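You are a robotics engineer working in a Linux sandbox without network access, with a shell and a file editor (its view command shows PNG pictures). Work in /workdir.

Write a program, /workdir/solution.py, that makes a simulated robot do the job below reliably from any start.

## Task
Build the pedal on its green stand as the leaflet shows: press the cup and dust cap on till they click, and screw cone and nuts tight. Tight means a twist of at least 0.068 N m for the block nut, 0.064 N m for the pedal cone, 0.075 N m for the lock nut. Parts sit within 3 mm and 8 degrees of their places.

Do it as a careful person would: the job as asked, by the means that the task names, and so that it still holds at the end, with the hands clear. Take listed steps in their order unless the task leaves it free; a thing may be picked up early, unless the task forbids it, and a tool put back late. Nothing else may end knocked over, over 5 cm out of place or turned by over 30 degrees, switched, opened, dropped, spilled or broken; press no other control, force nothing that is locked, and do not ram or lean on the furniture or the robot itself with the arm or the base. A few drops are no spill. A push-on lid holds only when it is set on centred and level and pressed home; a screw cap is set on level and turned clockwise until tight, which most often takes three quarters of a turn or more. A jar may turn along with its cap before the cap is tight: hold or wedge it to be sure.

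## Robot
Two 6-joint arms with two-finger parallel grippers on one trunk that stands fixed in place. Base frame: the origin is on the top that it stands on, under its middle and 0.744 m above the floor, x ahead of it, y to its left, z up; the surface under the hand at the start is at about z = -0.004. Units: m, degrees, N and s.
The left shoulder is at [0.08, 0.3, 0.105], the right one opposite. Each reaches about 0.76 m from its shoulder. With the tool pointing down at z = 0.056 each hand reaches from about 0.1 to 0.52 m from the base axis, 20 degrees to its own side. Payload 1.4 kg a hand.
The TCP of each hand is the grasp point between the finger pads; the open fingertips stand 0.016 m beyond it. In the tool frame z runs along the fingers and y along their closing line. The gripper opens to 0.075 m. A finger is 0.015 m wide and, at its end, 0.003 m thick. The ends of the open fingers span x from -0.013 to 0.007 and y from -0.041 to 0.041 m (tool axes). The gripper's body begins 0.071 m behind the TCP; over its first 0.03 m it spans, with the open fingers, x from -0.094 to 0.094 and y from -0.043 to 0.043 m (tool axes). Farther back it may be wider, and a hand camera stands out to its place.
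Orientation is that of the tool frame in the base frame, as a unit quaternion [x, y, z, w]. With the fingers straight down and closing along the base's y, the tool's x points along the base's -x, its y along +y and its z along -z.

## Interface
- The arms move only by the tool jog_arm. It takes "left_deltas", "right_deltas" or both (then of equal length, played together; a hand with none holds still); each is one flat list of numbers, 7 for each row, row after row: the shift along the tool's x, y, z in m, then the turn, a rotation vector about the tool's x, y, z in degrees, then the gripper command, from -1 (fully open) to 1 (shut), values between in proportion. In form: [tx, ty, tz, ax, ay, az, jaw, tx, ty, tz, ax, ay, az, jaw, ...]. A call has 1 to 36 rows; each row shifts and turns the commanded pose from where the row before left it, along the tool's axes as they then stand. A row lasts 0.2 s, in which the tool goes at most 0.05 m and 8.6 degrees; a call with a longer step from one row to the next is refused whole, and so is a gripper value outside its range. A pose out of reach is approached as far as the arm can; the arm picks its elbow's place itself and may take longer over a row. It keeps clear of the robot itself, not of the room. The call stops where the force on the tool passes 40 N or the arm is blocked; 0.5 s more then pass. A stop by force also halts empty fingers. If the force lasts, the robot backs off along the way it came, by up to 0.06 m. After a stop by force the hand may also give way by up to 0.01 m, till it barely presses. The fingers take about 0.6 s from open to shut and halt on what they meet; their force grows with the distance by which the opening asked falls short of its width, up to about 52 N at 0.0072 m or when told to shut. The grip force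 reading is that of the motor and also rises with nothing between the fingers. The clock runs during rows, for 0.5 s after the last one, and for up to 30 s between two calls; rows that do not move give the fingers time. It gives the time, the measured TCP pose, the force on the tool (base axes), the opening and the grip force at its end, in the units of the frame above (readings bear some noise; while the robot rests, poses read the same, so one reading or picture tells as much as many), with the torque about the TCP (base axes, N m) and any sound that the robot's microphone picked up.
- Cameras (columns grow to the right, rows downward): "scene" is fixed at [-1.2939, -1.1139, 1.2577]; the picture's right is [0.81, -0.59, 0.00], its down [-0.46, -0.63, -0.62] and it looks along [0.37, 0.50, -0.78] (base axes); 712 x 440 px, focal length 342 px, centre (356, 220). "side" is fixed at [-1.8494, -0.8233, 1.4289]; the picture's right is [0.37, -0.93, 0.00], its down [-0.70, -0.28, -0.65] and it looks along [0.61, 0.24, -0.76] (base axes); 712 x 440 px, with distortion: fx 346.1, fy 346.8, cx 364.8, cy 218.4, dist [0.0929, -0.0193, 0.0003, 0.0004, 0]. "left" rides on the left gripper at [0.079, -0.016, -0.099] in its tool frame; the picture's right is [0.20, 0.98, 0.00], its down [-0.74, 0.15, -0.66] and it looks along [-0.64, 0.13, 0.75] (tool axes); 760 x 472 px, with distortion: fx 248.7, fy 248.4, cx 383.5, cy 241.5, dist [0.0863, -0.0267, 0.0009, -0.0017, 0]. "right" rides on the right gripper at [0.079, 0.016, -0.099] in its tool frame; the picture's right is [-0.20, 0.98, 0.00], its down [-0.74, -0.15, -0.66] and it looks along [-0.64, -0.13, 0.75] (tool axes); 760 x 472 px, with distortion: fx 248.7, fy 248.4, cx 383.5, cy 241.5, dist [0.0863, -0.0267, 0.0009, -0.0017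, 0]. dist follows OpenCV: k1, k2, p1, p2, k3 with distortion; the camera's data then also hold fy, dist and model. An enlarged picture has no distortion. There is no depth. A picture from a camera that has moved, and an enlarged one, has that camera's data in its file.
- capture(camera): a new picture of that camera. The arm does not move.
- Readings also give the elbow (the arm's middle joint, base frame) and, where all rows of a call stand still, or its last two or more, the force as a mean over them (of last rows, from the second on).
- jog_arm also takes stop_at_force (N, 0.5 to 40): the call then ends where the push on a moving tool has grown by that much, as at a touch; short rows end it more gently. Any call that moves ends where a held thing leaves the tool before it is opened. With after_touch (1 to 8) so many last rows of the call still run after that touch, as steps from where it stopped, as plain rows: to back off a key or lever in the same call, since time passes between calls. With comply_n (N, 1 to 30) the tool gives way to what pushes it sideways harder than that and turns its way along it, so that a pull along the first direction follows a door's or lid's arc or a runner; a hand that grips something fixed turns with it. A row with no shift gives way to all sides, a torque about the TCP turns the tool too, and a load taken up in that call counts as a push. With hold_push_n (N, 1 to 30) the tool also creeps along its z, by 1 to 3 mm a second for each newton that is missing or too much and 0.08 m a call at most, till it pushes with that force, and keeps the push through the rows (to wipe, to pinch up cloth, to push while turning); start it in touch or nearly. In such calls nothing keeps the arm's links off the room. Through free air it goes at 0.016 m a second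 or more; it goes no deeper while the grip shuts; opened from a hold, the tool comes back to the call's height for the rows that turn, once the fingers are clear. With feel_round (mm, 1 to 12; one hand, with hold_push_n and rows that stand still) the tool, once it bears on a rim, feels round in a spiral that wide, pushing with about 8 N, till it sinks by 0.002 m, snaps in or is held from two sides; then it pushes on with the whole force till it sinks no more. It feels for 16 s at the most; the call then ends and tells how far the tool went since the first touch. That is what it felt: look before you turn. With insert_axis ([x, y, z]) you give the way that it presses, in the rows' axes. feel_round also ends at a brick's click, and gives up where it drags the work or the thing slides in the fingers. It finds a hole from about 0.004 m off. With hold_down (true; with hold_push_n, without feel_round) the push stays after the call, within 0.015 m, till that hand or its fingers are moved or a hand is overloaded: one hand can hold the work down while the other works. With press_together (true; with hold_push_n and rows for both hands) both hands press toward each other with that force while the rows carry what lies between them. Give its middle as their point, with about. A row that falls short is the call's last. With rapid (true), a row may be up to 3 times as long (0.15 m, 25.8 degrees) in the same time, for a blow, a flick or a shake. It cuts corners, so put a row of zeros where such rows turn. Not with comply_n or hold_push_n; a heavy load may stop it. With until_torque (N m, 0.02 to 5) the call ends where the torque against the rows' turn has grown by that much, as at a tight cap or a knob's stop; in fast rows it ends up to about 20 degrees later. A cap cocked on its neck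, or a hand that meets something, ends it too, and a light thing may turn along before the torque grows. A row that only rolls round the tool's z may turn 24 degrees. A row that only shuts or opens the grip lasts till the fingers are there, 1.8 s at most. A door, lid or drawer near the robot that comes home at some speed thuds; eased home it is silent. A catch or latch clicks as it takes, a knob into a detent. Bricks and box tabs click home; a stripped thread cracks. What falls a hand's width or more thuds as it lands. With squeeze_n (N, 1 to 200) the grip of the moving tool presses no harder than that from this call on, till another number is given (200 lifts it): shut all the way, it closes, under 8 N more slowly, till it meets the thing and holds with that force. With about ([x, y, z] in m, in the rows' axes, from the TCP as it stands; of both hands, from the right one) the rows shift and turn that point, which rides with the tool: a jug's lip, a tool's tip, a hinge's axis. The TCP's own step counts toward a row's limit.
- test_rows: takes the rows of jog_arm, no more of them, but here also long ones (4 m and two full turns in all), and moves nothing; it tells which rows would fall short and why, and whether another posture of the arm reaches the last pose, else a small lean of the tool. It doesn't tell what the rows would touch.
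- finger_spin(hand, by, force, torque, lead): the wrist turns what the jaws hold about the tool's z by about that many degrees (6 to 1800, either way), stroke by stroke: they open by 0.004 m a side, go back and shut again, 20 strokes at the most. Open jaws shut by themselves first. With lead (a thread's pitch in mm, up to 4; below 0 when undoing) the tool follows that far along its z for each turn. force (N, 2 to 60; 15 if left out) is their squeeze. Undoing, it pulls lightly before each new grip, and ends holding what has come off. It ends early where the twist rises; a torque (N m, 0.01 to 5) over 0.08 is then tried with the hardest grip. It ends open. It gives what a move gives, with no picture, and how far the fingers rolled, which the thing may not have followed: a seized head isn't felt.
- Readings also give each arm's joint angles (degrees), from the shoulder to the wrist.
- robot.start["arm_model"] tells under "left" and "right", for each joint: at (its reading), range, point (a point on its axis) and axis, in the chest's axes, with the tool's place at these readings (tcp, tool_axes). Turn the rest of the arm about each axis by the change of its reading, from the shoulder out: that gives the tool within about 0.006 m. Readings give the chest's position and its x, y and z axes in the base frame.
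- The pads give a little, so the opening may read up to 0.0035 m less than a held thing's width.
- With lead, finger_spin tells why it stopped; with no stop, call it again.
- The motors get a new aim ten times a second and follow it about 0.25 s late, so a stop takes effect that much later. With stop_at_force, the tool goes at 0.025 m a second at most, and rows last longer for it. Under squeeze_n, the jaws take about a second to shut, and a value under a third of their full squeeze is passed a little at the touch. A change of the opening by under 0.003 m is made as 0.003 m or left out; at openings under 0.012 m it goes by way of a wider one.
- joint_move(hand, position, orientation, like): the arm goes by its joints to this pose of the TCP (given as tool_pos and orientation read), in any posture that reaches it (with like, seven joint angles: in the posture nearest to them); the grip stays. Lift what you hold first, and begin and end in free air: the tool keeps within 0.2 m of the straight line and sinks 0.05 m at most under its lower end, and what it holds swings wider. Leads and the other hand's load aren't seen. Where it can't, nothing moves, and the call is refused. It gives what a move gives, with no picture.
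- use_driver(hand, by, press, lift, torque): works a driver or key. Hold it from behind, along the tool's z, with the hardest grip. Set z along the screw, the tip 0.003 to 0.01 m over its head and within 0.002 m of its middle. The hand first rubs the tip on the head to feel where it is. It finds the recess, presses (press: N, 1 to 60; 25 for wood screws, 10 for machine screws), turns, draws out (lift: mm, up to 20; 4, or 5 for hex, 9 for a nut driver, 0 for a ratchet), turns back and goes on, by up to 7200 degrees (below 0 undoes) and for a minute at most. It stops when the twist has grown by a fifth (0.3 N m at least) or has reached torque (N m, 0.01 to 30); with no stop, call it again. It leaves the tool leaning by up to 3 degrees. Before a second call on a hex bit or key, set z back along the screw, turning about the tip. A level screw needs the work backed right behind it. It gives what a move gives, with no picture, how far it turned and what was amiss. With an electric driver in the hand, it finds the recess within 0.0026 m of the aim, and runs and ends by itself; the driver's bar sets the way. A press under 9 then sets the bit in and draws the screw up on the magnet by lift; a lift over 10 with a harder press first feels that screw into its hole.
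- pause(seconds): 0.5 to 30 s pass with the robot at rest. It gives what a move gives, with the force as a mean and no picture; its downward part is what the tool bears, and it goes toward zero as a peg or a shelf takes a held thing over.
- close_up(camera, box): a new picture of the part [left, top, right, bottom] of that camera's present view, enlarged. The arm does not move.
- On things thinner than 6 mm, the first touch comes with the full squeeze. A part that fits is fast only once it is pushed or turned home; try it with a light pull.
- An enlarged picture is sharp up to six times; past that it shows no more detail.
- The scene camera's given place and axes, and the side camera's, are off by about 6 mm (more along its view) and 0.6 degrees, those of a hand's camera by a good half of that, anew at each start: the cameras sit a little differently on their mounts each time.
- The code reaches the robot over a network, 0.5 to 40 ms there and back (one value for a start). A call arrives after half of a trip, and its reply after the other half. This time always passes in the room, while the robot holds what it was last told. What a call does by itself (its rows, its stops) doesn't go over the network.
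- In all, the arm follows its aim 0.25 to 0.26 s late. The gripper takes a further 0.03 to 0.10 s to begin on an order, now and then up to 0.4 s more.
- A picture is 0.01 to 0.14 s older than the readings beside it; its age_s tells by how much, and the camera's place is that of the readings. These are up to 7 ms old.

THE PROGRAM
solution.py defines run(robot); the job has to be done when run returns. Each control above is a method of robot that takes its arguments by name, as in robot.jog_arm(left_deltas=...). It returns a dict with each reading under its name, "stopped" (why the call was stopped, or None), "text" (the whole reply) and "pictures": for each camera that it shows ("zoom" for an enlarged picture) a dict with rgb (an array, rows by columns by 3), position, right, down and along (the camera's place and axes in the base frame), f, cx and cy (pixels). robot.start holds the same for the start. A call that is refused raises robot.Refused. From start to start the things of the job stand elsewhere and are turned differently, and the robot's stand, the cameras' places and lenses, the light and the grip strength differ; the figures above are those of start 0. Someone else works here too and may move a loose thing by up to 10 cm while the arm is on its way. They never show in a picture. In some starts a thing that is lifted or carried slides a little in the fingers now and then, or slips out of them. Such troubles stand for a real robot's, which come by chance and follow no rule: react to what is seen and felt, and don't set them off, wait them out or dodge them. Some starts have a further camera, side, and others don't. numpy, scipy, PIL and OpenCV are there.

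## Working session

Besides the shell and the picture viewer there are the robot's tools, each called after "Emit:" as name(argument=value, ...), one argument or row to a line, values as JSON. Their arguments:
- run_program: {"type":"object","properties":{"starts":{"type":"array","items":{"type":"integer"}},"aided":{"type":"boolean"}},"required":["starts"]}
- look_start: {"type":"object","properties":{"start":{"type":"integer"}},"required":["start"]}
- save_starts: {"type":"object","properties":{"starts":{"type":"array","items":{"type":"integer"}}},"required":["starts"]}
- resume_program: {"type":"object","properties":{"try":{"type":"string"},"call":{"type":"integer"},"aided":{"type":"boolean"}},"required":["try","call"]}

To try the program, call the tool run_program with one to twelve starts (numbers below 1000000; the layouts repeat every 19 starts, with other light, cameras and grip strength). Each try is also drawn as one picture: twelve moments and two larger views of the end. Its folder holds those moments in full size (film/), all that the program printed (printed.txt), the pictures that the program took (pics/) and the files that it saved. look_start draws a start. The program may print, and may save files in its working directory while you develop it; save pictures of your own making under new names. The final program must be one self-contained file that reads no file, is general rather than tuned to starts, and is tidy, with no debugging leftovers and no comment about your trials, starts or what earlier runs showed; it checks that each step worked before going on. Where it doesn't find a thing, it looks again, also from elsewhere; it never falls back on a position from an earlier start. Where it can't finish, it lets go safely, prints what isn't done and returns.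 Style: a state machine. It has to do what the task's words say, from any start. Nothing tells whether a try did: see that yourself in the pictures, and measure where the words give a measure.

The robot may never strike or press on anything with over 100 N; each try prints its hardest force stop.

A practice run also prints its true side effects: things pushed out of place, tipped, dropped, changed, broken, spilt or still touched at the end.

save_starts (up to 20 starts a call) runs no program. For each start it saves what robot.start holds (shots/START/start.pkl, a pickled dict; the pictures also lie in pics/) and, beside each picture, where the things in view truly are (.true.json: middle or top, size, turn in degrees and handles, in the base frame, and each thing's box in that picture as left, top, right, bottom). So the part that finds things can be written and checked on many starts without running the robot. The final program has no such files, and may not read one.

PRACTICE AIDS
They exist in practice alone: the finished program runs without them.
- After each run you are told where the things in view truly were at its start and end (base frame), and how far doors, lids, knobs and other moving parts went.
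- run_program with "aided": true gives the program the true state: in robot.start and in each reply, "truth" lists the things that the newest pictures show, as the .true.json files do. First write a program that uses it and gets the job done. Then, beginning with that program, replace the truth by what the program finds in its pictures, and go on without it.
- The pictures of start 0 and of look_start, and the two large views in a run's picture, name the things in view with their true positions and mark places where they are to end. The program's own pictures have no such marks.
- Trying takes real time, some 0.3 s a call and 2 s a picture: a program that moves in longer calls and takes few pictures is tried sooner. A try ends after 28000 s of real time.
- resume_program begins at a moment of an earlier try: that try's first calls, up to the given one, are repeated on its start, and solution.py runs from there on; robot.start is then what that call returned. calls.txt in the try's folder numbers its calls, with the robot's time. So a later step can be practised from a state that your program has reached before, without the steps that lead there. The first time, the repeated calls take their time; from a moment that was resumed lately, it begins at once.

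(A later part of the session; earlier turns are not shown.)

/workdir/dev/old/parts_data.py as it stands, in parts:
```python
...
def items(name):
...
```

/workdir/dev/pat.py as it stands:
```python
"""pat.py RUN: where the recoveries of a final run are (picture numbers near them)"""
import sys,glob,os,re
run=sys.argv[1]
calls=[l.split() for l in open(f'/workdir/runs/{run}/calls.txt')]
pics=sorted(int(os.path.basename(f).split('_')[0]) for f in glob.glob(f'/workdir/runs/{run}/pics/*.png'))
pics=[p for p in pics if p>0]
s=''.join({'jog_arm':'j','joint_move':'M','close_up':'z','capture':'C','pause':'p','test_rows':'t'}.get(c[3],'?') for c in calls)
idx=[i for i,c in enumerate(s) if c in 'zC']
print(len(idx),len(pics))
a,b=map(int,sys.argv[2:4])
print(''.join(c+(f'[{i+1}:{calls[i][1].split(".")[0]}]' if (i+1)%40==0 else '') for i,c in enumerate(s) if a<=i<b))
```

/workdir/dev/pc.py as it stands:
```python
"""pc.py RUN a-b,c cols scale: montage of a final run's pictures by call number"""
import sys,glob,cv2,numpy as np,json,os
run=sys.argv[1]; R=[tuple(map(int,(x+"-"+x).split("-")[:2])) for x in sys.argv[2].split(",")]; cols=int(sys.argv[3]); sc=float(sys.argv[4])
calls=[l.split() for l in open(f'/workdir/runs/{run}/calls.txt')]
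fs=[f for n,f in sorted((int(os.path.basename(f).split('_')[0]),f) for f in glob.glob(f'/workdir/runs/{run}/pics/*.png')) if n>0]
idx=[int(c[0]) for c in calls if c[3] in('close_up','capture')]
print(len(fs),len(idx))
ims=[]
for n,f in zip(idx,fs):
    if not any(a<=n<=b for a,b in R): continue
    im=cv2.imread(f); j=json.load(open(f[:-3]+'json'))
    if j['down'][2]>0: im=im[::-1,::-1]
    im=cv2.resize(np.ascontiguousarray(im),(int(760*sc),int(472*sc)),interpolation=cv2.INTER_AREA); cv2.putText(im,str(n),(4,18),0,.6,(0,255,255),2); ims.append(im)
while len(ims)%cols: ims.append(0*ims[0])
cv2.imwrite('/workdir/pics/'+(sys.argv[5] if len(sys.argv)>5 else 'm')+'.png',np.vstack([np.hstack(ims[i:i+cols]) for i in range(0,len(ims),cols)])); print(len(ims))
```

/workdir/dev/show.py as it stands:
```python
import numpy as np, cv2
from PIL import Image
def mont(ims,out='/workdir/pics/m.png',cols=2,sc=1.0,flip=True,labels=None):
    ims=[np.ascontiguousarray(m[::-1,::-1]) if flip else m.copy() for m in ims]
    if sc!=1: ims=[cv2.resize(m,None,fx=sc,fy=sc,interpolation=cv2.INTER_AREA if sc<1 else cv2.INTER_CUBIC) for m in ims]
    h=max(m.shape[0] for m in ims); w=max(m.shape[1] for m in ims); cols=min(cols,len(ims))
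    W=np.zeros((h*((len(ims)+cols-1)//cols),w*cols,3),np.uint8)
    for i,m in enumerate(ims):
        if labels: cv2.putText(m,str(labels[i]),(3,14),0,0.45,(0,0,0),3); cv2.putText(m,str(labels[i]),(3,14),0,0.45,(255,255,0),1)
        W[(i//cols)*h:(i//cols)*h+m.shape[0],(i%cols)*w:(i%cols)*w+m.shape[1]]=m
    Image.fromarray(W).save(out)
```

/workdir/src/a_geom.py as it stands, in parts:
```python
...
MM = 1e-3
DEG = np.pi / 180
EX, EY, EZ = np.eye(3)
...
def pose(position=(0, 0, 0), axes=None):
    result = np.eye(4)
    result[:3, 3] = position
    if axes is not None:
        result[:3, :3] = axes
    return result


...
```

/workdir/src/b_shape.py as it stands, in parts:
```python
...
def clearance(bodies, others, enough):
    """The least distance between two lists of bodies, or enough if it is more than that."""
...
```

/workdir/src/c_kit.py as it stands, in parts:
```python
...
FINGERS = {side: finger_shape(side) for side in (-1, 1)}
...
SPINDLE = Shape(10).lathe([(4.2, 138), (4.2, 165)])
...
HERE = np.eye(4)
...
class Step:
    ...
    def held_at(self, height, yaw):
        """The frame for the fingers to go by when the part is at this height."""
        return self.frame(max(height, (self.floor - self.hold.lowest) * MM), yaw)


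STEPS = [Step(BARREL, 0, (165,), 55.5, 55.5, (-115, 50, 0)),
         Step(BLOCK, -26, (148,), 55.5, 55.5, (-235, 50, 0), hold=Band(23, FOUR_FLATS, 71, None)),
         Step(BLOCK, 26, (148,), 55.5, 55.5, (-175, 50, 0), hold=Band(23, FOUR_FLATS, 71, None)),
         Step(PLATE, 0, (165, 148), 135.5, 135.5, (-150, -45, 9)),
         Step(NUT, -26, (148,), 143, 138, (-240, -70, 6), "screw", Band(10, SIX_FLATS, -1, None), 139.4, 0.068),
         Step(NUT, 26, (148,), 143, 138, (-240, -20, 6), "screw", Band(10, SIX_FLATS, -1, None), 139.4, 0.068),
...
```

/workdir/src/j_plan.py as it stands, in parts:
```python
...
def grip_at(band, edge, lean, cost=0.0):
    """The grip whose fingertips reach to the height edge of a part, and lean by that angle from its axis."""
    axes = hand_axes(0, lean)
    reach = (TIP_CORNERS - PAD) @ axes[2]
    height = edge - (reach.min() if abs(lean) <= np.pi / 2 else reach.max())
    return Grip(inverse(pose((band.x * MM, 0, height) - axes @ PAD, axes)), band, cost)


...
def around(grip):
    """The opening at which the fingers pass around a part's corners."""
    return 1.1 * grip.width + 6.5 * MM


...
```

View /workdir/pics/a.png

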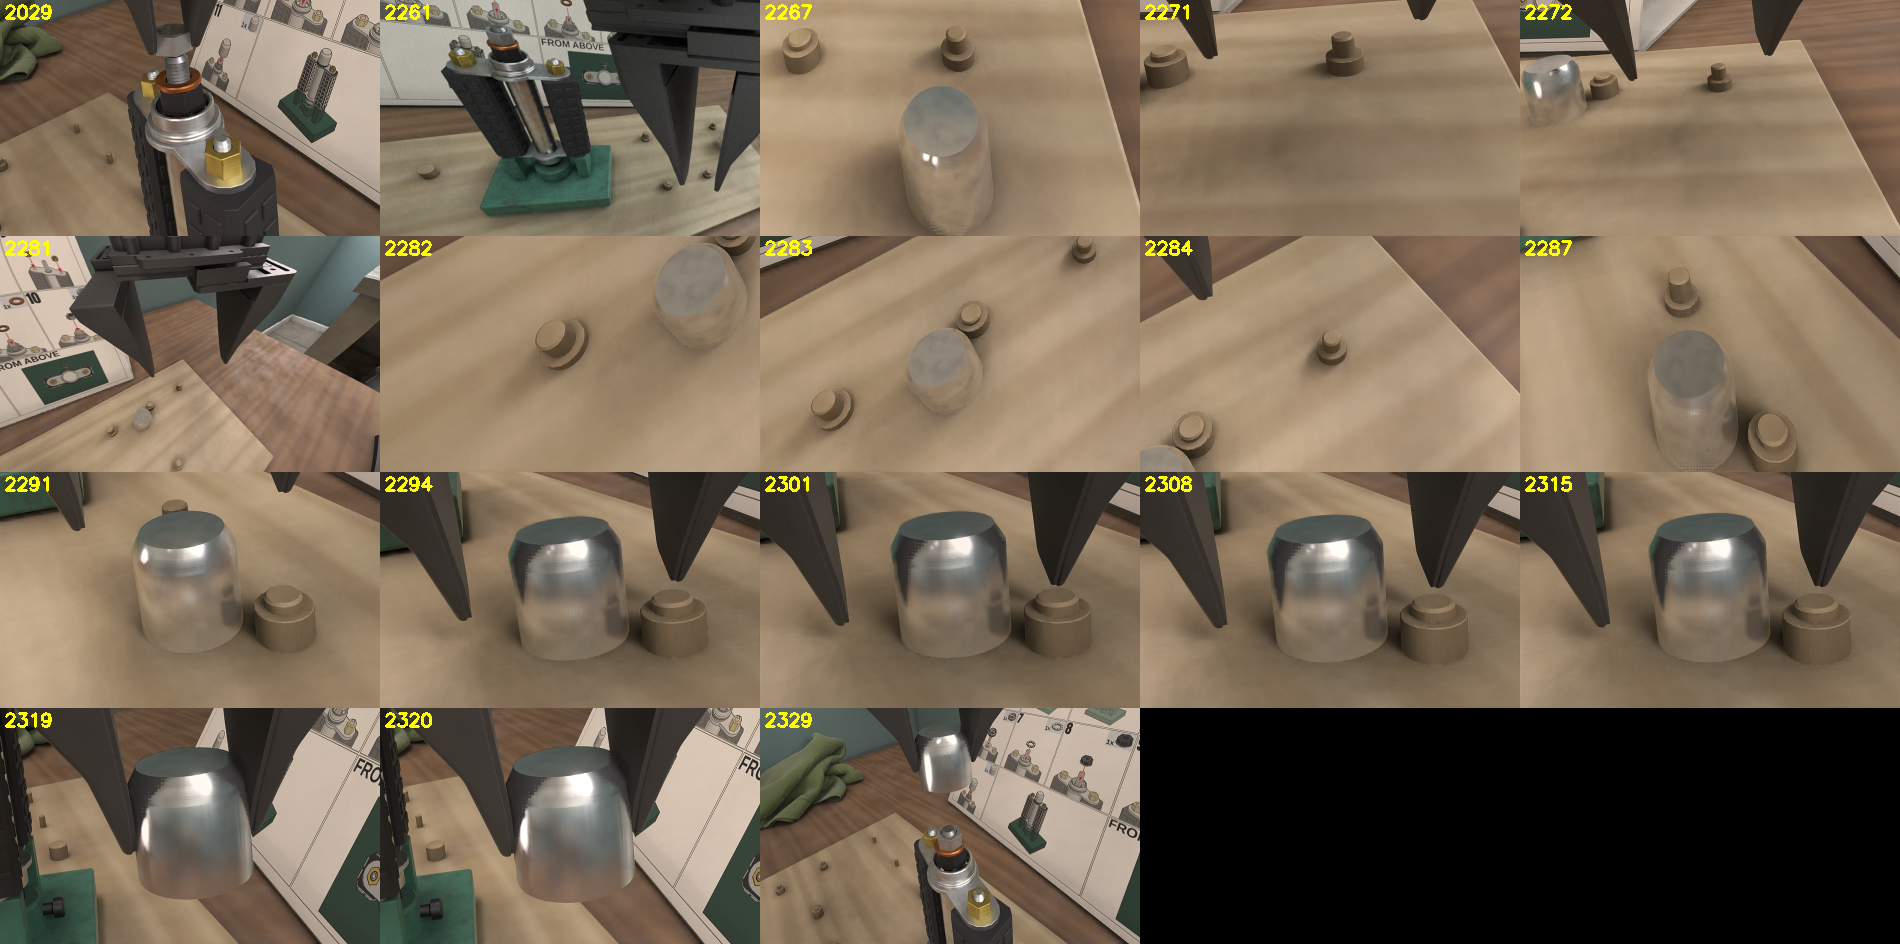

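```bash
cd /workdir; diff -r src bak/src_045 -x __pycache__ && echo same; grep -n "def tightness" -A16 src/*.py; grep -n "def clearance" -A22 src/b_shape.py; cat dev/ed.py; sed -n 1,400p dev/sim.py | cut -c1-220
```

```text
same
src/b_shape.py:205:def tightness(*pairs):
src/b_shape.py-206-    """How far (bodies, others, least, ample) fall short of ample room in mm; None if any has less than the least."""
src/b_shape.py-207-    total = 0.0
src/b_shape.py-208-    for bodies, others, least, ample in pairs:
src/b_shape.py-209-        room = clearance(bodies, others, ample * MM) / MM
src/b_shape.py-210-        if room < least:
src/b_shape.py-211-            return None
src/b_shape.py-212-        total += 0.5 * (ample - room) / (ample - least)
src/b_shape.py-213-    return total
src/b_shape.py-214-
src/b_shape.py-215-
src/b_shape.py-216-def placed(bodies, frame):
src/b_shape.py-217-    return [(shape, frame @ own) for shape, own in bodies]
194:def clearance(bodies, others, enough):
195-    """The least distance between two lists of bodies, or enough if it is more than that."""
196-    for shape, frame in bodies:
197-        for other, other_frame in others:
198-            between = inverse(other_frame) @ frame
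199-            if other.box_gap(apply(between, shape.middle)) - shape.radius < max(enough, 0):
200-                enough = other.gap(apply(between, shape.wires), enough)
201-                enough = shape.gap(apply(inverse(between), other.wires), enough)
202-    return enough
203-
204-
205-def tightness(*pairs):
206-    """How far (bodies, others, least, ample) fall short of ample room in mm; None if any has less than the least."""
207-    total = 0.0
208-    for bodies, others, least, ample in pairs:
209-        room = clearance(bodies, others, ample * MM) / MM
210-        if room < least:
211-            return None
212-        total += 0.5 * (ample - room) / (ample - least)
213-    return total
214-
215-
216-def placed(bodies, frame):
def sub(f,a,b,n=1):
    f='/workdir/'+(f if '/' in f else 'src/'+f+'.py'); s=open(f).read(); assert a in s,(f,a); open(f,'w').write(s.replace(a,b) if n==0 else s.replace(a,b,n))
def cut(f,a,b,new):
    """replace from the start of a up to (not including) b; b=None: to the end"""
    f='/workdir/'+(f if '/' in f else 'src/'+f+'.py'); s=open(f).read(); i=s.index(a); j=len(s) if b is None else s.index(b,i+1); open(f,'w').write(s[:i]+new+s[j:])
"""stand-in robot: sim.py N [seed] [trouble] -> runs solution.py (built with rec) in /tmp/sim_N"""
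from fake import *
from scipy.spatial import ConvexHull
COL={BARREL:(200,205,215),BLOCK:(48,45,45),PLATE:(205,205,210),NUT:(215,200,90),CUP:(190,195,205),CAGE:(215,215,225),CONE:(60,60,66),WASHER:(200,95,60),LOCK_NUT:(200,205,215),CAP:(200,205,215)}
HOLES={BARREL:[(6.63,0,0),(6.63,80,0)],BLOCK:[(2.86,0,0),(2.86,80,0)],PLATE:[(r,z,x) for r,x in((2.9,-26),(6.85,0),(2.9,26)) for z in(.15,2.35)],NUT:[(2.76,0,0),(2.76,6.9,0)],CUP:[(4.9,0,0)],CAGE:[(4.5,1.65,0),(4.5,2.35,
_F={}
def faces(shape):
    if id(shape) not in _F:
        out=[]
        for h in shape.pieces:
            for eq in np.unique(h.equations.round(5),axis=0):
                P=h.points[np.abs(h.points@eq[:3]+eq[3])<3e-5]
                if len(P)<3: continue
                L=(P-P.mean(0))@upright(eq[:3]); out.append((P[np.argsort(np.arctan2(L[:,1],L[:,0]))],eq[:3],1))
        for k,H in HOLES.items():
            if k.shape is shape:
                for r,z,x in H:
                    s=1 if z*MM>shape.middle[2] else -1
                    out.append((np.array([r*level(a)+(x,0,z+.05*s) for a in np.arange(24)*np.pi/12])*MM,EZ*s,.35))
        _F[id(shape)]=out,np.array([f[0][0] for f in out]),np.array([f[1] for f in out])
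    return _F[id(shape)]
def render(bodies,cam,f,cx,cy,W,H):
    im=np.zeros((H,W,3),np.uint8); im[:]=(80,105,105); zb=np.zeros((H,W),np.float32); back=inverse(cam); light=unit([.45,-.6,.65])
    U=((np.arange(W)-cx)/f).astype(np.float32); V=((np.arange(H)-cy)/f).astype(np.float32)
    for shape,F,col in bodies:
        T=back@F; m=apply(T,shape.middle); r=shape.radius
        if m[2]<-r or m[0]-U[-1]*m[2]>r*np.hypot(1,U[-1]) or U[0]*m[2]-m[0]>r*np.hypot(1,U[0]) or m[1]-V[-1]*m[2]>r*np.hypot(1,V[-1]) or V[0]*m[2]-m[1]>r*np.hypot(1,V[0]): continue
        fs,P0,N=faces(shape); Nc=N@T[:3,:3].T; D=(apply(T,P0)*Nc).sum(1)
        for i in np.nonzero(D<-1e-6)[0]:
            P=apply(T,fs[i][0])
            if P[:,2].min()<.01:
                Q=[]
                for a,b in zip(P,np.roll(P,-1,0)):
                    if a[2]>=.01: Q.append(a)
                    if (a[2]<.01)!=(b[2]<.01): Q.append(a+(b-a)*(.01-a[2])/(b[2]-a[2]))
                if len(Q)<3: continue
                P=np.array(Q)
            px=P[:,:2]/P[:,2:]*f+(cx,cy); x0,y0=np.maximum(np.floor(px.min(0)),0).astype(int); x1,y1=np.minimum(np.ceil(px.max(0))+1,(W,H)).astype(int)
            if x1<=x0 or y1<=y0: continue
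            mask=np.zeros((y1-y0,x1-x0),np.uint8); cv2.fillConvexPoly(mask,np.round((px-(x0,y0))*16).astype(np.int32),1,8,4)
            n=(Nc[i]/D[i]).astype(np.float32); w=np.minimum(n[0]*U[x0:x1]+(n[1]*V[y0:y1]+n[2])[:,None],np.float32(1/P[:,2].min()))
            sel=(mask>0)&(w>zb[y0:y1,x0:x1]); np.copyto(zb[y0:y1,x0:x1],w,where=sel)
            im[y0:y1,x0:x1][sel]=np.clip(np.array(col)*fs[i][2]*(.72+.42*(F[:3,:3]@N[i])@light),0,255)
    return im
class Thing:
    def __init__(s,kind,F): s.kind,s.F,s.on,s.hold,s.fast,s.tight=kind,F,None,{},False,False
class Sim:
    class Refused(Exception): pass
    def __init__(s,n,seed,trouble):
        s.start=R(n).start; s.base,s.leaflet,F=layout(n); s.things=[Thing(st.kind,f) for st,f in zip(STEPS,F)]; s.rng=r=np.random.default_rng(seed); s.clock=0; s.trouble=trouble; s.n=0; s.A={}; s.heard=None; s.events=0
        s.noise=r.normal(0,2,(472,760,3)).astype(np.float32); s.maps=None
        for side in('left','right'):
            a=Arm(s,side); fl=r.multivariate_normal(np.zeros(42),a.told.likely_flaws()).reshape(7,6)*.8; fl[0]*=(.05,.05,.05,.5,.5,.6); fl[6]*=.3
            a.real=a.told.bent(fl,s.base); a.mount0=pose(a.told_eye,a.mount[:3,:3]); a.mount=nudged(a.mount,r.normal(0,1,6)*np.repeat([2*MM,.25*DEG],3)); a.cmd=a.told.forward(a.angles); a.sq=50; a.tz=0; s.A[side]=a
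        s.dead=np.array([.45,.7,.9,1,.8,.8])*DEG
    def reply(s,stopped=None):
        r=dict(stopped=stopped,clock=s.clock,text='',pictures={})
        if s.heard: r['heard'],s.heard=s.heard,None
        for k,a in s.A.items():
            T=a.told.forward(a.angles)
            r.update({k+'_tool_pos':T[:3,3].round(4),k+'_orientation':Rotation.from_matrix(T[:3,:3]).as_quat().round(3),k+'_joint angles':np.insert(a.angles/DEG,2,0).round(1),k+'_gripper_width':round(a.width,4),k+'_grip_
        return r
    def axis_of(s,t):
        low=apply(t.F,[(0,0,0),(0,0,t.kind.height)]); low=low[low[:,2].argmin()]
        return next((st for st in STEPS if st.kind is t.kind and abs(t.F[2,2])>.9 and norm(low[:2]-(st.x*MM,0))<.0045 and .04<low[2]<st.mouths[-1]*MM+.001),None)
    def fall(s,t):
        st=s.axis_of(t)
        if st: t.on=st; t.F=st.frame(st.rest*MM,0 if t.kind is PLATE else heading(t.F[:3,0])+s.rng.normal(0,.02)); return
        m=apply(t.F,t.kind.shape.middle); tilt=np.degrees(np.arccos(np.clip(abs(t.F[2,2]) if t.kind.reversible else t.F[2,2],-1,1))); tilt=min(t.kind.rests,key=lambda x:abs(x-tilt))
        if m[2]>.09: s.heard='thud'; tilt=s.rng.choice(t.kind.rests)
        while m[2]>.09 and (abs(m[0])<.09 and abs(m[1])<.075 or abs(m[0])>.33 or not -.2<m[1]<.09): m[:2]=m[:2]*.9+s.rng.normal(0,.03,2)
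        k=2 if tilt%180 else 0; A=max(t.kind.attitudes(tilt,2*DEG),key=lambda A:np.cos((heading(A[:3,k])-heading(t.F[:3,k]))*((1+t.kind.reversible) if k else t.kind.folds)))
        t.F=shifted(A,(m[0],m[1],0 if (np.abs(m[:2])<BOARD_HALF).all() else TABLE_LEVEL)); trace('SIM fell',t.kind.name,m.round(3),tilt)
    def row(s,k,opening):
        a=s.A[k]; aim=a.told.solve(a.cmd,a.aim); before=a.hand
        if aim is not None: a.aim=aim
        d=a.aim-a.angles; mv=np.abs(d)>s.dead; a.angles=np.where(mv,a.aim-np.sign(d)*(s.dead-np.abs(s.rng.normal(0,.12,6))*DEG),a.angles); H=a.hand; s.clock+=.2; a.tz=0
        held=next((t for t in s.things if k in t.hold),None)
        if held and opening>a.width+.001:
            del held.hold[k]
            if not held.hold and not held.on: s.fall(held)
            held=None
        if not held:
            old,a.width=a.width,opening
            for t in s.things:
                T=inverse(H)@t.F
                if opening<old and norm(apply(T,t.kind.shape.middle))<.08:
                    G=np.array([(x,y,z) for x,z in((-4,15.5),(1,15.5),(6,15.5),(1,13),(1,10.6),(6,11),(-4,10),(-8,10),(3,9),(-2,12),(3,12),(-1,9),(1,6)) for y in np.arange(-20,20,.25)])*MM; Q=apply(inverse(T),G)
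                    ins=np.any([(Q@h[:,:3].T+h[:,3]).max(1)<.0002 for h in t.kind.shape.hulls],0); y=G[ins,1]
                    if len(y)>1 and np.ptp(y)>opening+.001:
                        a.width=np.ptp(y)-.0008; t.z0=H[2,3]; t.hold[k]=shifted(T,-EY*(y.max()+y.min())/2)
                        if np.abs(y).max()>old/2+.001: trace('SIM finger hit',t.kind.name,y.min(),y.max(),old)
                if t.on and t.kind is CAP and opening<.002 and not t.fast and norm(apply(H,TIP_CORNERS[1])-(0,0,.16))<.007: t.fast=True; t.F=t.on.frame(); s.heard='snap'
        elif held.on:
            st=held.on; z,yaw=held.F[2,3],heading(held.F[:3,0])
            if H[2,3]>held.z0+.006 and not held.fast and z>st.rest*MM-.0005: held.on=None
            elif st.fixing=='screw':
                turn=wrap(heading(H[:3,1])-heading(before[:3,1]))
                if z>st.seat*MM: held.F=st.frame(z+turn/2/np.pi*MM,yaw+turn)
                else: a.tz=.0055*a.sq; held.tight|=a.sq>20
            elif st.fixing=='press' and H[2,3]<held.z0-.009 and not held.fast: held.fast=True; held.F=st.frame(); s.heard='snap'
        elif len(held.hold)==1:
            if s.trouble and norm(H[:3,3]-before[:3,3])>.015:
                u=s.rng.random()
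                if u<.012: trace('SIM slide',held.kind.name); held.hold[k]=turned(shifted(held.hold[k],-H[2,:3]*(1,0,1)*.002),EY*s.rng.normal(0,.12),PAD)
                if u>.993: held.hold.clear(); s.fall(held); a.width=opening; return 'the held thing left the tool'
            held.F=H@held.hold[k]
        if s.trouble and s.events<2 and s.clock>400 and s.rng.random()<.0005:
            loose=[t for t in s.things if t.kind in(BLOCK,CUP,CAP) and not t.on and not t.hold]
            if loose:
                t=loose[0]
                for _ in range(99):
                    F=shifted(t.F,.07*level(s.rng.uniform(0,7)))
                    if (np.abs(F[:2,3])<BOARD_HALF-.02).all()==(np.abs(t.F[:2,3])<BOARD_HALF).all() and F[1,3]<.1 and clearance([(t.kind.shape,shifted(F,EZ*.003))],[(BOARD,HERE)],.01)>0 and clearance([(t.kind.shape,F)],[
    def jog_arm(s,left_deltas=None,right_deltas=None,squeeze_n=None,rapid=False):
        k='left' if left_deltas else 'right'; a=s.A[k]; rows=np.reshape(left_deltas or right_deltas,(-1,7)); a.sq=squeeze_n or a.sq; s.clock+=.5
        if len(rows)>36 or np.linalg.norm(rows[:,:3],axis=1).max()>.05 or np.linalg.norm(rows[:,3:6],axis=1).max()>8.6 or np.abs(rows[:,6]).max()>1 or not np.isfinite(rows).all(): raise s.Refused('rows')
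        json.dumps([left_deltas,right_deltas,squeeze_n])
        for r in rows:
            a.cmd=a.cmd@pose(r[:3],rotation(r[3:6]*DEG)); stop=s.row(k,(1-r[6])/2*.075)
            if stop:
                for b in s.A.values(): b.cmd=b.told.forward(b.angles)
                return s.reply(stop)
        return s.reply()
    def joint_move(s,hand,position,orientation,like):
        a=s.A[hand]; a.cmd=pose(position,Rotation.from_quat(orientation).as_matrix()); s.row(hand,0 if any(hand in t.hold for t in s.things) else a.width); s.clock+=.5; return s.reply()
    def test_rows(s,**k): json.dumps(k); assert len(list(k.values())[0])<=36*7; return dict(text='every row is in reach',stopped=None)
    def pause(s,seconds): s.clock+=seconds; return s.reply()
    def scene(s,k):
        B=[(TABLE,HERE,(135,98,72)),(BOARD,HERE,(172,150,115)),(STAND,HERE,(175,180,185)),(GREEN,HERE,(50,100,70)),(LEAFLET,s.leaflet,(215,205,195)),(POLE,s.base,(40,40,40))]+[(t.kind.shape,t.F,COL[t.kind]) for t in s.th
        for j,a in s.A.items():
            B+=[(sh,F,(52,48,46)) for sh,F in a.hand_bodies(a.hand,a.width)[:3+(j!=k)]+(a.link_bodies(a.angles) if j!=k else [])]
        return B
    def picture(s,k,im,name,**lens):
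        a=s.A[k]; C=a.told.forward(a.angles)@a.mount0; s.n+=1
        im=np.clip(cv2.GaussianBlur(im,(0,0),.7)+s.noise,0,255).astype(np.uint8); cv2.imwrite('pics/%04d.jpg'%s.n,im[:,:,::-1])
        return dict(text='',stopped=None,pictures={name:dict(rgb=im,position=C[:3,3],right=C[:3,0],down=C[:3,1],along=C[:3,2],**lens)})
    def capture(s,camera):
        a=s.A[camera]; L=a.lens
        if s.maps is None:
            r=Camera(L,HERE).rays(np.stack(np.meshgrid(np.arange(760.),np.arange(472.)),-1).reshape(-1,2)); s.maps=(r[:,:2]/r[:,2:]*400+(640,420)).reshape(472,760,2).astype(np.float32)
        im=cv2.remap(cv2.GaussianBlur(render(s.scene(camera),a.hand@a.mount,400,640,420,1280,840),(0,0),.6),s.maps,None,cv2.INTER_LINEAR)
        return s.picture(camera,im,camera,**{q:L[q] for q in('f','fy','cx','cy','dist')})
    def close_up(s,camera,box):
        a=s.A[camera]; L=a.lens; z=760/(box[2]-box[0]); f,cx,cy=L['f']*z,(L['cx']-box[0])*z,(L['cy']-box[1])*z
        if not(0<=box[0]<box[2]<=760 and 0<=box[1]<box[3]<=472): raise s.Refused('box')
        return s.picture(camera,render(s.scene(camera),a.hand@a.mount,f,cx-.5,cy-.5,760,472),'zoom',f=f,cx=cx,cy=cy)
GREEN=Shape(9).prism(rectangle(54.75,39.75),2.5,18.65).lathe([(16.05,18.6),(16.05,34.15)]).prism(rectangle(4.95,11.75,29),18.6,52.65).prism(rectangle(4.95,11.75,-29),18.6,52.65)
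if __name__=='__main__':
    n,seed,trouble=([int(x) for x in sys.argv[1:]]+[0,0])[:3]; d=f'/workdir/runs/sim{n}'; os.system(f'rm -rf {d}; mkdir -p {d}/pics'); os.chdir(d)
    import importlib.util
    spec=importlib.util.spec_from_file_location('solution','/workdir/solution.py'); m=sys.modules['solution']=importlib.util.module_from_spec(spec); spec.loader.exec_module(m)
    s=Sim(n,seed,trouble); t=time.time(); m.run(s); print('clock',s.clock,'wall',time.time()-t,[(t.kind.name,round(t.F[2,3]/MM,1),t.fast or t.tight) for t in s.things])
```

```bash
cd /workdir; grep -n -B22 -A8 "was stopped" runs/044_start253/log.txt | cut -c1-230 | head -50;  grep -n -B22 -A8 -i "stop" runs/044_start254/log.txt | cut -c1-230 | head -60
```

```text
442-    load [-7.3  1.9 -0.2] [-0.48  0.67 -0.76  0.29 -0.95 -1.86] slack [ 1.24 -0.    0.94  0.03 -0.05 -0.03] enough 0.228 pad [-25.12  -0.08 150.26]
443-  turned 79 0.0092 25.9 0.12
444-    load [-8.5  0.7 -0.5] [-0.36  0.77 -0.92  0.45 -0.48 -1.68] slack [ 1.24 -0.    0.94  0.03 -0.05 -0.03] enough 0.228 pad [-24.63   0.02 150.21]
445-  turned 60 0.0092 26.1 0.05
446-    load [-7.2  1.4  0.2] [-0.41  0.63 -0.76  0.26 -0.57 -1.65] slack [ 1.24 -0.    0.94  0.03 -0.05 -0.03] enough 0.228 pad [-24.61  -0.27 150.06]
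447-   pedal 209 left 0.64/458 [ 1.3 -0.7  1.4]
448-   part  209 left 0.70/168 [-0.6  0.8 -0.9]
449-  at [-25.92   0.25 142.99] lean [0.07 0.14] yaw -31.8 in hand [-25.92   0.25 142.99] [0. 0. 1.]
450-  shut 155 0.0106 17.9 
451-  turned 60 0.0106 16.7 0.12
452-    load [-8.5  0.2 -0.2] [-0.55  0.68 -1.05  0.86 -0.29 -1.6 ] slack [ 1.21  0.2   1.1  -0.01 -0.04  0.05] enough 0.223 pad [-23.76   1.83 149.04]
453-   pedal 210 left 0.65/454 [ 1.1 -0.5  1.3]
454-   part  210 left 0.76/145 [-0.9  0.7 -0.9]
455-  at [-25.93   0.25 142.74] lean [-0.02  0.25] yaw -67.2 in hand [-25.93   0.25 142.74] [-0.  0.  1.]
456-  shut 155 0.0101 15.7 
457-  turned 60 0.0097 11.9 0.1
458-    load [-9.2  1.   0.6] [-0.47  0.27 -0.52  0.18 -0.45 -1.59] slack [ 1.25  0.24  1.21  0.05 -0.02 -0.09] enough 0.228 pad [-24.37   0.79 148.55]
459-   pedal 211 left 0.64/455 [ 1.3 -0.5  1.3]
460-   part  211 left 0.73/167 [-0.5  0.7 -0.6]
461-  at [-25.92   0.27 142.52] lean [0.15 0.11] yaw -90.7 in hand [-25.92   0.27 142.52] [0. 0. 1.]
462-  shut 155 0.0108 14.9 
463-  !! 690 jog_arm {'stopped': 'stopped in row 10 (left hand): the force on the tool passed its limit at 40 N (the readings are from after the stop); the commanded pose is now the measured one'}
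464:[690 996s 1733w 249c p212] SETBACK FIX Setback('the left arm was stopped: stopped in row 10 (left hand): the force on the tool passed its limit at 40 N (the readings are from after the stop); the commanded pose is now the meas
465-[690 996s 1733w 249c p212] == RECOVER block nut
466-  sight 212 left 0.71 [ 1.   0.  -0.4  0.2  0.3 -0.3]
467-  stand moved 0.7081729378112109 [-1.36 -0.3   0.    0.    0.    0.28]
468-[699 1008s 1745w 250c p213] == DECIDE block nut
469-[699 1008s 1745w 250c p213] == CHECK block nut
470-  released
471-   pedal 213 left 0.71/469 [-1.  -0.3  0.1]
472-   part  213 left 0.78/201 [-0.8 -0.  -0.7]
518-    load [-8.   2.6 -6. ] [-0.4   0.55 -0.84  0.58 -0.66 -1.1 ] slack [ 0.64 -0.59  0.31  0.14  0.06  0.08] enough 0.193 pad [-25.24   0.11 148.46]
519-   pedal 227 left 0.67/454 [ 0.5 -0.3  0.7]
520-   part  227 left 0.72/161 [-0.8  0.5 -0.7]
521-  at [-25.98   0.08 142.32] lean [-0.02  0.13] yaw -73.4 in hand [-25.98   0.08 142.32] [-0.  0.  1.]
522-  shut 155 0.0105 16.5 
523-  turned 15 0.0096 12.1 0.06
524-    load [-7.3  1.4 -3.7] [-0.31  0.47 -0.45  0.12 -0.56 -0.55] slack [ 0.65 -0.51  0.29  0.11  0.06  0.07] enough 0.188 pad [-25.58  -0.01 149.43]
525-   pedal 228 left 0.67/451 [ 0.7 -0.3  0.7]
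526-   part  228 left 0.70/157 [-0.8  0.4 -0.6]
527-  at [-25.98   0.08 142.06] lean [-0.03  0.12] yaw -73.5 in hand [-25.98   0.08 142.06] [-0.  0.  1.]
528-  shut 155 0.0105 15.3 
529-  turned 15 0.0096 10.3 0.04
530-    load [-8.   0.7 -6.5] [-0.37  0.58 -0.98  0.61 -1.26 -1.12] slack [ 0.48 -0.37  0.23  0.11  0.09  0.03] enough 0.183 pad [-27.38  -0.45 147.22]
531-   pedal 229 left 0.69/447 [0.6 0.  0.7]
532-   part  229 left 0.72/176 [-0.7  0.1 -0.6]
533-  at [-26.02  -0.06 141.63] lean [-0.04  0.01] yaw -73.7 in hand [-26.02  -0.06 141.63] [-0.  0.  1.]
534-  shut 155 0.0105 16.1 
535-  turned 15 0.0096 10.8 0.1
536-    load [-7.7  2.2  0. ] [-0.36  0.81 -1.09  0.64 -1.35 -1.07] slack [ 0.26 -0.6  -0.04  0.2   0.1   0.06] enough 0.178 pad [-28.19  -0.83 147.51]
537-   pedal 230 left 0.69/447 [0.6 0.1 0.5]
538-   part  230 left 0.75/151 [-1.   0.2 -0.6]
539-  at [-26.03  -0.06 141.27] lean [-0.08  0.03] yaw -73.9 in hand [-26.03  -0.06 141.27] [-0.  0.  1.]
540:  !! 783 jog_arm {'stopped': 'stopped in row 1 (left hand): the force on the tool passed its limit at 40 N (the readings are from after the stop); the commanded pose is now the measured one'}
541-  shut 155 0.0177 0.0 
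542-   pedal 231 left 0.67/452 [ 0.5 -0.   0.4]
543-   part  231 left 0.74/175 [-0.9  0.1 -0.2]
544-  at [-26.05  -0.09 141.46] lean [-0.07 -0.  ] yaw -75.6 in hand [-26.05  -0.09 141.46] [-0. -0.  1.]
545-  shut 155 0.0105 15.7 LIFTED
546-  turned 15 0.0096 11.0 0.08
547-    load [-6.6  2.5 -0.6] [-0.33  0.99 -1.37  1.02 -1.18 -1.46] slack [-0.58 -0.66 -0.57  0.18 -0.11 -0.32] enough 0.183 pad [-27.76  -0.5  148.1 ]
548-   pedal 232 left 0.68/396 [-0.1 -0.1 -0. ]
```

```bash
cd /workdir/dev; cat > t1.py <<'E'
from common import *
step=STEPS[4]
for lean in (8,14,21,28,32,36,45):
    grip=grip_at(step.hold,step.hold.lowest*MM,lean*DEG)
    for op in (around(grip),10*MM):
        out=[]
        for az in range(-20,185,10):
            hand=grip.hand(step.held_at(0,az*DEG))
            F=[(shape, hand @ pose(EY * side * op / 2)) for side, shape in FINGERS.items()]
            out.append(clearance(F,[(SPINDLE,HERE)],0.02)/MM)
        print(lean,round(op/MM,1),np.round(out,1))
print(list(range(-20,185,10)))
E
PYTHONPATH=.:$PYTHONPATH python3 t1.py; cd ..; for f in runs/044*/log.txt; do echo $f $(grep "  turning" $f | awk '{printf "%s %d hi%d sp%d | ",$2,$4+.5,$5,$6+.5}'); done; ls dev; sed -n 1,60p dev/fake.py | cut -c1-200
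```

```text
8 17.5 [-1.6  0.7  4.6  0.7 -1.6 -3.  -2.5  0.2  2.7  4.5  5.6  5.6  5.1  3.8  2.7  3.6  6.2  9.3 10.6 12.2 13.9]
8 10.0 [-1.9 -0.4  1.6 -0.4 -1.9 -2.   0.8  3.9  5.9  7.8  8.9  9.2  8.6  7.1  5.7  5.1  6.8  8.8 11.1 11.9 12.9]
14 17.5 [ 1.2  2.7  4.9  2.7  1.2 -0.5 -1.3  0.6  3.   4.8  5.8  5.9  5.4  3.8  2.   1.9  3.8  7.1  8.1 10.  11.6]
14 10.0 [ 1.2  2.3  3.4  2.3  1.2 -0.   1.3  4.3  6.7  8.5  9.4  9.2  8.9  6.9  5.4  3.8  4.5  6.4  8.9  9.4 10.5]
21 17.5 [4.3 5.6 7.1 5.6 4.3 2.7 0.8 1.2 3.5 5.1 6.  6.1 5.2 3.9 1.8 0.3 1.9 4.3 5.5 7.2 9.1]
21 10.0 [4.5 5.6 5.9 5.6 4.5 2.7 2.4 4.8 7.2 8.8 9.7 9.5 8.9 7.6 4.6 2.7 2.2 3.7 6.1 6.7 7.8]
28 17.5 [ 6.8  8.7  9.   8.7  6.8  5.1  3.1  2.4  3.9  5.5  6.3  6.3  5.6  3.9  1.6 -1.  -0.7  1.5  3.   3.9  7.1]
28 10.0 [ 7.2  8.1  9.   8.1  7.2  5.7  4.1  5.4  7.3  9.2 10.  10.   8.9  7.6  5.1  1.8  0.5  1.2  3.1  4.2  4.8]
32 17.5 [ 8.5 10.2 10.6 10.2  8.5  6.7  4.6  2.9  4.2  5.7  6.5  6.5  5.7  4.   1.6 -1.3 -1.6 -0.2  1.4  2.6  6.3]
32 10.0 [ 8.7  9.7 10.6  9.7  8.7  7.2  5.3  5.7  7.5  9.4 10.2 10.2  8.9  7.6  5.1  2.  -0.5 -0.2  1.4  2.4  3.4]
36 17.5 [10.2 11.7 12.1 11.7 10.2  8.3  6.   4.1  4.4  5.9  6.6  6.6  5.8  4.2  1.6 -1.6 -2.5 -1.9 -0.3  1.6  5.3]
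36 10.0 [10.2 11.7 12.1 11.4 10.2  8.6  6.2  6.   8.1  9.3 10.3 10.3  9.2  7.7  5.1  1.9 -1.3 -1.5 -0.4  0.6  2.4]
45 17.5 [12.5 13.8 14.2 13.8 12.5 10.6  8.1  5.8  5.3  6.2  7.   6.9  6.   4.3  1.7 -1.6 -3.9 -3.7 -3.2  0.1  4.5]
45 10.0 [12.6 13.8 14.2 13.8 12.6 10.7  8.4  7.2  8.7  9.9 10.7 10.6  9.3  7.9  5.2  1.8 -2.1 -4.6 -4.1 -2.4  0.8]
[-20, -10, 0, 10, 20, 30, 40, 50, 60, 70, 80, 90, 100, 110, 120, 130, 140, 150, 160, 170, 180]
runs/044_start248/log.txt left 21 hi154 sp130 | left 21 hi174 sp160 | left 14 hi164 sp130 | left 21 hi169 sp135 |
runs/044_start249/log.txt left 21 hi154 sp135 | left 21 hi169 sp160 | left 14 hi160 sp130 | left 21 hi160 sp130 | left 14 hi160 sp130 |
runs/044_start250/log.txt left 21 hi131 sp150 | left 28 hi36 sp60 | left 21 hi116 sp130 | left 21 hi111 sp120 |
runs/044_start251/log.txt left 21 hi131 sp160 | left 21 hi131 sp165 | left 14 hi116 sp130 | left 14 hi116 sp125 |
runs/044_start252/log.txt left 21 hi154 sp140 | left 21 hi164 sp155 | left 21 hi160 sp140 | left 21 hi155 sp130 |
runs/044_start253/log.txt left 21 hi155 sp95 | left 21 hi155 sp95 | left 28 hi169 sp105 | left 28 hi165 sp110 | left 28 hi165 sp110 |
runs/044_start254/log.txt left 21 hi154 sp140 | left 21 hi159 sp155 | left 21 hi154 sp135 | left 21 hi149 sp125 |
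runs/044_start255/log.txt left 28 hi192 sp45 | left 28 hi187 sp40 | left 28 hi187 sp40 | left 28 hi192 sp45 | left 28 hi192 sp45 | left 28 hi192 sp45 | left 28 hi192 sp45 | left 28 hi192 sp45 | left 28 hi192 sp45 | left 28 hi192 sp45 | left 28 hi192 sp45 | left 28 hi192 sp45 | left 28 hi192 sp45 | left 28 hi192 sp45 |
runs/044_start257/log.txt left 21 hi152 sp125 | left 21 hi147 sp130 | left 21 hi147 sp120 | left 28 hi147 sp120 |
runs/044_start258/log.txt left 14 hi155 sp90 | left 21 hi174 sp135 | left 28 hi174 sp130 | left 28 hi174 sp125 |
runs/044_start259/log.txt
runs/044_start261/log.txt left 21 hi131 sp160 | left 14 hi31 sp60 | left 14 hi116 sp130 | left 21 hi116 sp130 |
an2.pkl
b21.py
b22.py
b23.py
build.py
bundle.py
by.py
camv.py
ck.py
cl.py
common.py
dr.py
e45.py
ed.py
en.py
exp20.py
exp25.py
fake.py
far.py
fl.py
fv.py
fv2.py
fx
go
lg
log.txt
mont.py
ns.py
old
ov.py
pat.py
pc.py
pe.py
plans.py
pm.py
pr1.py
q1.py
q2.py
q3.py
q4.py
q5.py
q6.py
q7.py
rec.py
replay.py
rf.py
rs.py
sc
scores.py
short.py
show.py
sim.py
st
standfits.pkl
t1.pkl
t1.py
t10.py
t11.py
t20.py
t236.py
t8.py
t9.py
top.py
tp.py
tp2.py
tp3.py
tp4.py
tp5.py
tq.py
tr.py
ts.py
tt.py
tw1.py
tw2.py
why.py
why2.py
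wq.py
wrap.py
"""truth of saved starts, and a cell without a robot for planner tests"""
from common import *
import json,glob
class R:
    Refused=ValueError
    def __init__(s,n): s.start=pickle.load(open(f'/workdir/shots/{n}/start.pkl','rb'))
def truth(n):
    out=[]
    for f in sorted(glob.glob(f'/workdir/shots/{n}/pics/*.true.json')):
        for t in json.load(open(f))['things']:
            if not any(u['name']==t['name'] and u['centre']==t['centre'] for u in out): out.append(t)
    return out
NAMES={'barrel':'chrome barrel','cup':'pedal cup','cone':'pedal cone','washer':'copper washer'}
KINDS=list(dict.fromkeys(s.kind for s in STEPS))
def layout(n):
    """base in the board frame, leaflet, part frames in the order of STEPS"""
    th=truth(n); by={t['name']:t for t in th}; base=inverse(truthpose(by['pedal stand'])); F={}
    for k in KINDS:
        T=[t for t in th if t['name']==NAMES.get(k.name,k.name)] if k in(BLOCK,CUP,CAP) else []; st=[s for s in STEPS if s.kind is k]
        for s,t in zip(st,T):
            R=base[:3,:3]@rotation(EZ*t['yaw']*DEG)@rotation(EX*t['tilt']*DEG)
            f=pose(apply(base,t['centre'])-R@k.shape.middle,R); low=apply(f,k.shape.corners)[:,2].min()
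            F[s]=shifted(f,EZ*(min((0,-.012,.004),key=lambda z:abs(z-low)+(z>0)*.002)-low))
        for s in st[len(T):]: F[s]=pose(np.array(s.peg)*MM)
    return base,base@truthpose(by['leaflet']),[F[s] for s in STEPS]
def cell(n):
    c=Cell(R(n)); base,leaflet,F=layout(n); c.backdrop=[(LEAFLET,leaflet),(WALL,HERE)]
    for p,f in zip(c.parts,F): p.frame,p.doubt=f,spread(.002,.01)
    for a in c.arms:
        a.real=a.drawn=a.told.bent(np.zeros((7,6)),base); a.angles=a.PARKED; a.adrift=False
        def drive(path,free=True,a=a): a.angles=path[-1]
        a.drive=drive
    return c
```

```bash
cd /workdir; python3 dev/pc.py 046_start268 640-672,740-775 5 0.5 a; python3 dev/pat.py 046_start268 640 800; sed -n 750,768p runs/046_start268/calls.txt
```

```text
546 546
15
546 546
tjzjjzjzzpzjjjjjjjjjjjzjjjjjjjzjjjjjzjjj[680:908]jjzjjjjjjjzjzjjjjjjjjjjzjzjjjjjjjjjjjzjj[720:972]jjjjzjjjjjzjjjjjjjzjjjjjzjjjjjjjzjjjjjjj[760:1063]zjjjjzjjjjzjzjjjjjjjjjjjzjzjjjjjjjjjjjjz[800:1131]
750 1039.1 s jog_arm
751 1040.4 s jog_arm
752 1045.6 s jog_arm
753 1045.6 s close_up
754 1047.3 s jog_arm
755 1048.7 s jog_arm
756 1050.0 s jog_arm
757 1052.0 s jog_arm
758 1057.0 s jog_arm
759 1057.9 s jog_arm
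760 1063.0 s jog_arm
761 1063.0 s close_up
762 1065.1 s jog_arm
763 1069.7 s jog_arm
764 1070.8 s jog_arm
765 1075.7 s jog_arm
766 1075.8 s close_up
767 1077.7 s jog_arm
768 1082.2 s jog_arm
```

View /workdir/pics/a.png

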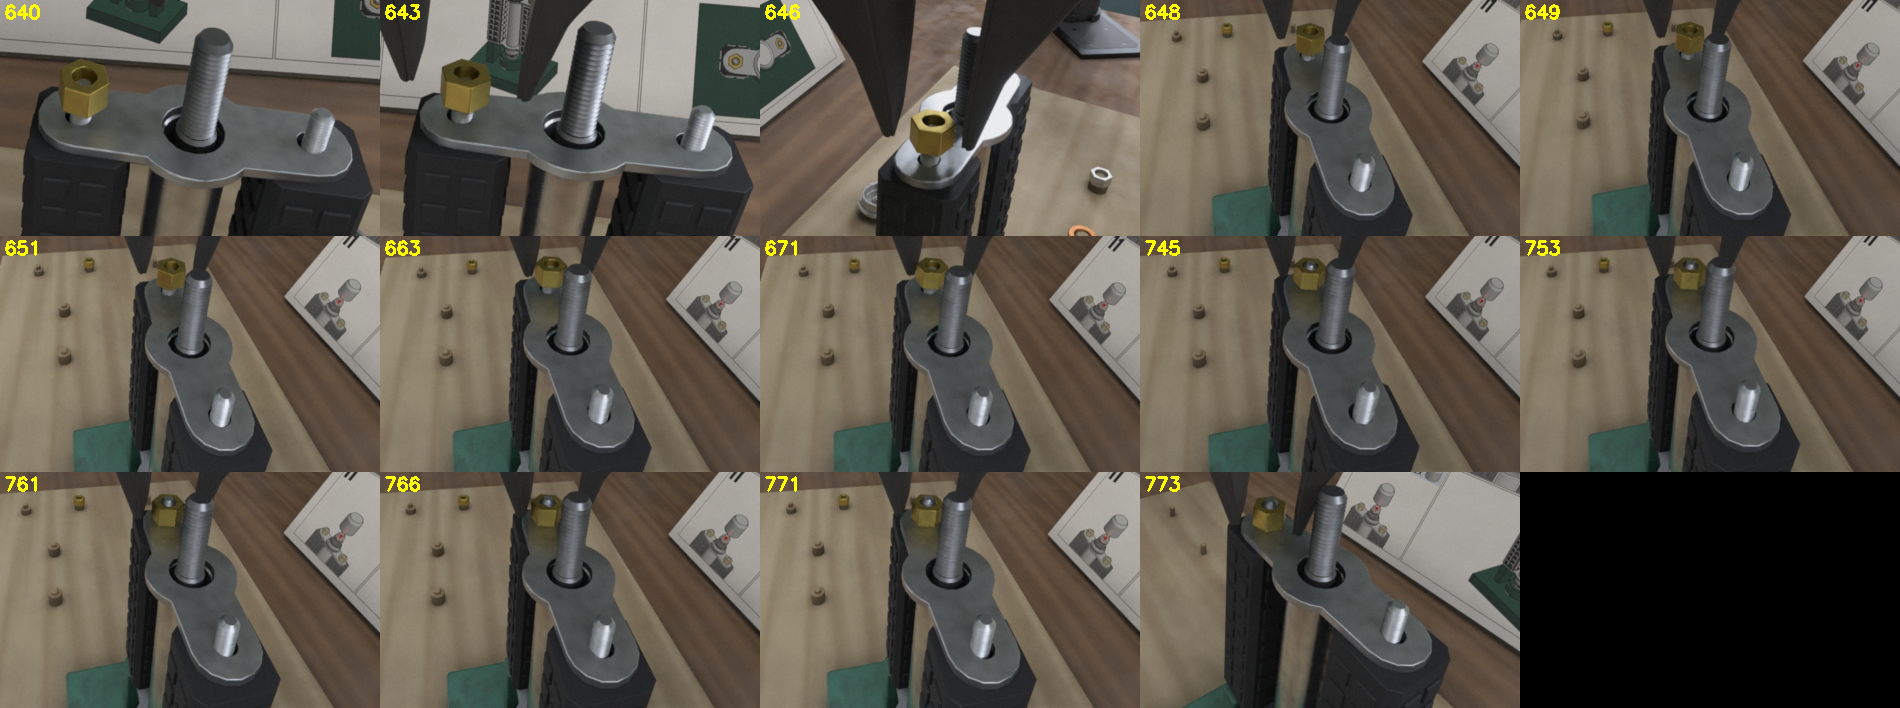

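```bash
cd /workdir; for f in runs/0[3-4]*/printed.txt; do awk -v f=$f '/is in place/{n++} /FIX:|STRAIGHTEN:/{print f, n, substr($0,1,150)}' $f; done | sed 's/runs.//;s/.printed.txt//' | uniq -c | head -70; grep -H '!! .*passed its limit' runs/0[2-4]*/log.txt | cut -c1-170
```

```text
      3 031_start191 8 FIX: the fingers are not on the cone
      7 031_start192 4 FIX: the fingers are not on the block nut
      1 031_start192 4 FIX: the left arm was stopped: stopped in row 2 (left hand): the force on the tool passed its limit at 40 N (the readings are from after the stop); th
      1 031_start192 4 FIX: the left arm was stopped: stopped in row 1 (left hand): the held thing left the tool; the commanded pose is now the measured one
      1 031_start192 5 FIX: the fingers are not on the block nut
      2 031_start195 5 FIX: the fingers are not on the block nut
      1 031_start199 10 FIX: the fingers are not on the lock nut
      1 031_start200 4 FIX: the left arm was stopped: stopped in row 2 (left hand): the held thing left the tool; the commanded pose is now the measured one
      1 033_start216 4 FIX: the left arm was stopped: stopped in row 3 (left hand): the held thing left the tool; the commanded pose is now the measured one
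      2 033_start216 4 FIX: the left arm was stopped: stopped in row 4 (left hand): the held thing left the tool; the commanded pose is now the measured one
      1 033_start216 5 FIX: the left arm was stopped: stopped in row 4 (left hand): the held thing left the tool; the commanded pose is now the measured one
      2 033_start217 4 FIX: the left arm has fallen short
      1 033_start217 5 FIX: the left arm was stopped: stopped in row 4 (left hand): the held thing left the tool; the commanded pose is now the measured one
      1 033_start217 10 FIX: the fingers are not on the lock nut
      1 036_start229 4 FIX: the left arm was stopped: stopped in row 4 (left hand): the held thing left the tool; the commanded pose is now the measured one
      1 036_start229 4 FIX: the fingers are not on the block nut
      1 036_start229 5 FIX: the left arm has fallen short
      1 036_start229 5 FIX: the block nut does not show on the pedal
      1 036_start230 4 FIX: the fingers are not on the block nut
      1 036_start233 4 FIX: the left arm was stopped: stopped in row 4 (left hand): the held thing left the tool; the commanded pose is now the measured one
      1 036_start233 10 FIX: the left arm was stopped: stopped in row 4 (left hand): the held thing left the tool; the commanded pose is now the measured one
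      1 040_start235 4 FIX: the left arm was stopped: stopped in row 6 (left hand): the force on the tool passed its limit at 40 N (the readings are from after the stop); th
      1 040_start238 10 FIX: the left arm was stopped: stopped in row 5 (left hand): the held thing left the tool; the commanded pose is now the measured one
      1 040_start239 5 FIX: the right arm was stopped: stopped in row 4 (right hand): the held thing left the tool; the commanded pose is now the measured one
      1 040_start240 4 FIX: the left arm was stopped: stopped in row 2 (left hand): the held thing left the tool; the commanded pose is now the measured one
      1 040_start242 4 FIX: the left arm has fallen short
      2 040_start242 5 FIX: the block nut does not show on the pedal
      1 040_start245 5 FIX: the right arm was stopped: stopped in row 4 (right hand): the held thing left the tool; the commanded pose is now the measured one
      1 041_start236 4 FIX: the left arm cannot reach
      2 041_start236 4 FIX: the fingers are not on the block nut
      1 041_start236 4 FIX: the left arm cannot reach
      1 041_start245 5 FIX: the right arm was stopped: stopped in row 4 (right hand): the held thing left the tool; the commanded pose is now the measured one
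      1 044_start248 6 FIX: the fingers are not on the cup
      1 044_start249 10 FIX: the left arm was stopped: stopped in row 5 (left hand): the held thing left the tool; the commanded pose is now the measured one
      1 044_start253 4 FIX: the left arm was stopped: stopped in row 10 (left hand): the force on the tool passed its limit at 40 N (the readings are from after the stop); t
      1 044_start255 4 FIX: the left arm cannot swing round the block nut
      2 044_start255 4 FIX: the left arm cannot reach
      1 044_start255 4 FIX: the left arm has fallen short
     10 044_start255 4 FIX: the left arm cannot reach
      1 044_start261 11 FIX: the dust cap does not show on the pedal
      1 046_start263 5 FIX: the left arm was stopped: stopped in row 3 (left hand): the held thing left the tool; the commanded pose is now the measured one
      1 046_start263 10 FIX: the left arm was stopped: stopped in row 4 (left hand): the held thing left the tool; the commanded pose is now the measured one
      1 046_start265 5 FIX: the left arm cannot swing round the block nut
      1 046_start272 6 FIX: the cup has not gone home
runs/028_start23/log.txt:  !! 2427 jog_arm {'stopped': 'stopped in row 4 (left hand): the force on the tool passed its limit at 40 N (the readings are from after the stop
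runs/028_start45/log.txt:  !! 746 jog_arm {'stopped': 'stopped in row 2 (left hand): the force on the tool passed its limit at 40 N (the readings are from after the stop)
runs/031_start192/log.txt:  !! 1150 jog_arm {'stopped': 'stopped in row 2 (left hand): the force on the tool passed its limit at 40 N (the readings are from after the sto
runs/044_start253/log.txt:  !! 690 jog_arm {'stopped': 'stopped in row 10 (left hand): the force on the tool passed its limit at 40 N (the readings are from after the sto
runs/044_start254/log.txt:  !! 783 jog_arm {'stopped': 'stopped in row 1 (left hand): the force on the tool passed its limit at 40 N (the readings are from after the stop
runs/044_start261/log.txt:  !! 3182 jog_arm {'stopped': 'stopped in row 3 (left hand): the force on the tool passed its limit at 48 N (the readings are from after the sto
runs/044_start261/log.txt:  !! 3257 jog_arm {'stopped': 'stopped in row 3 (left hand): the force on the tool passed its limit at 47 N (the readings are from after the sto
```

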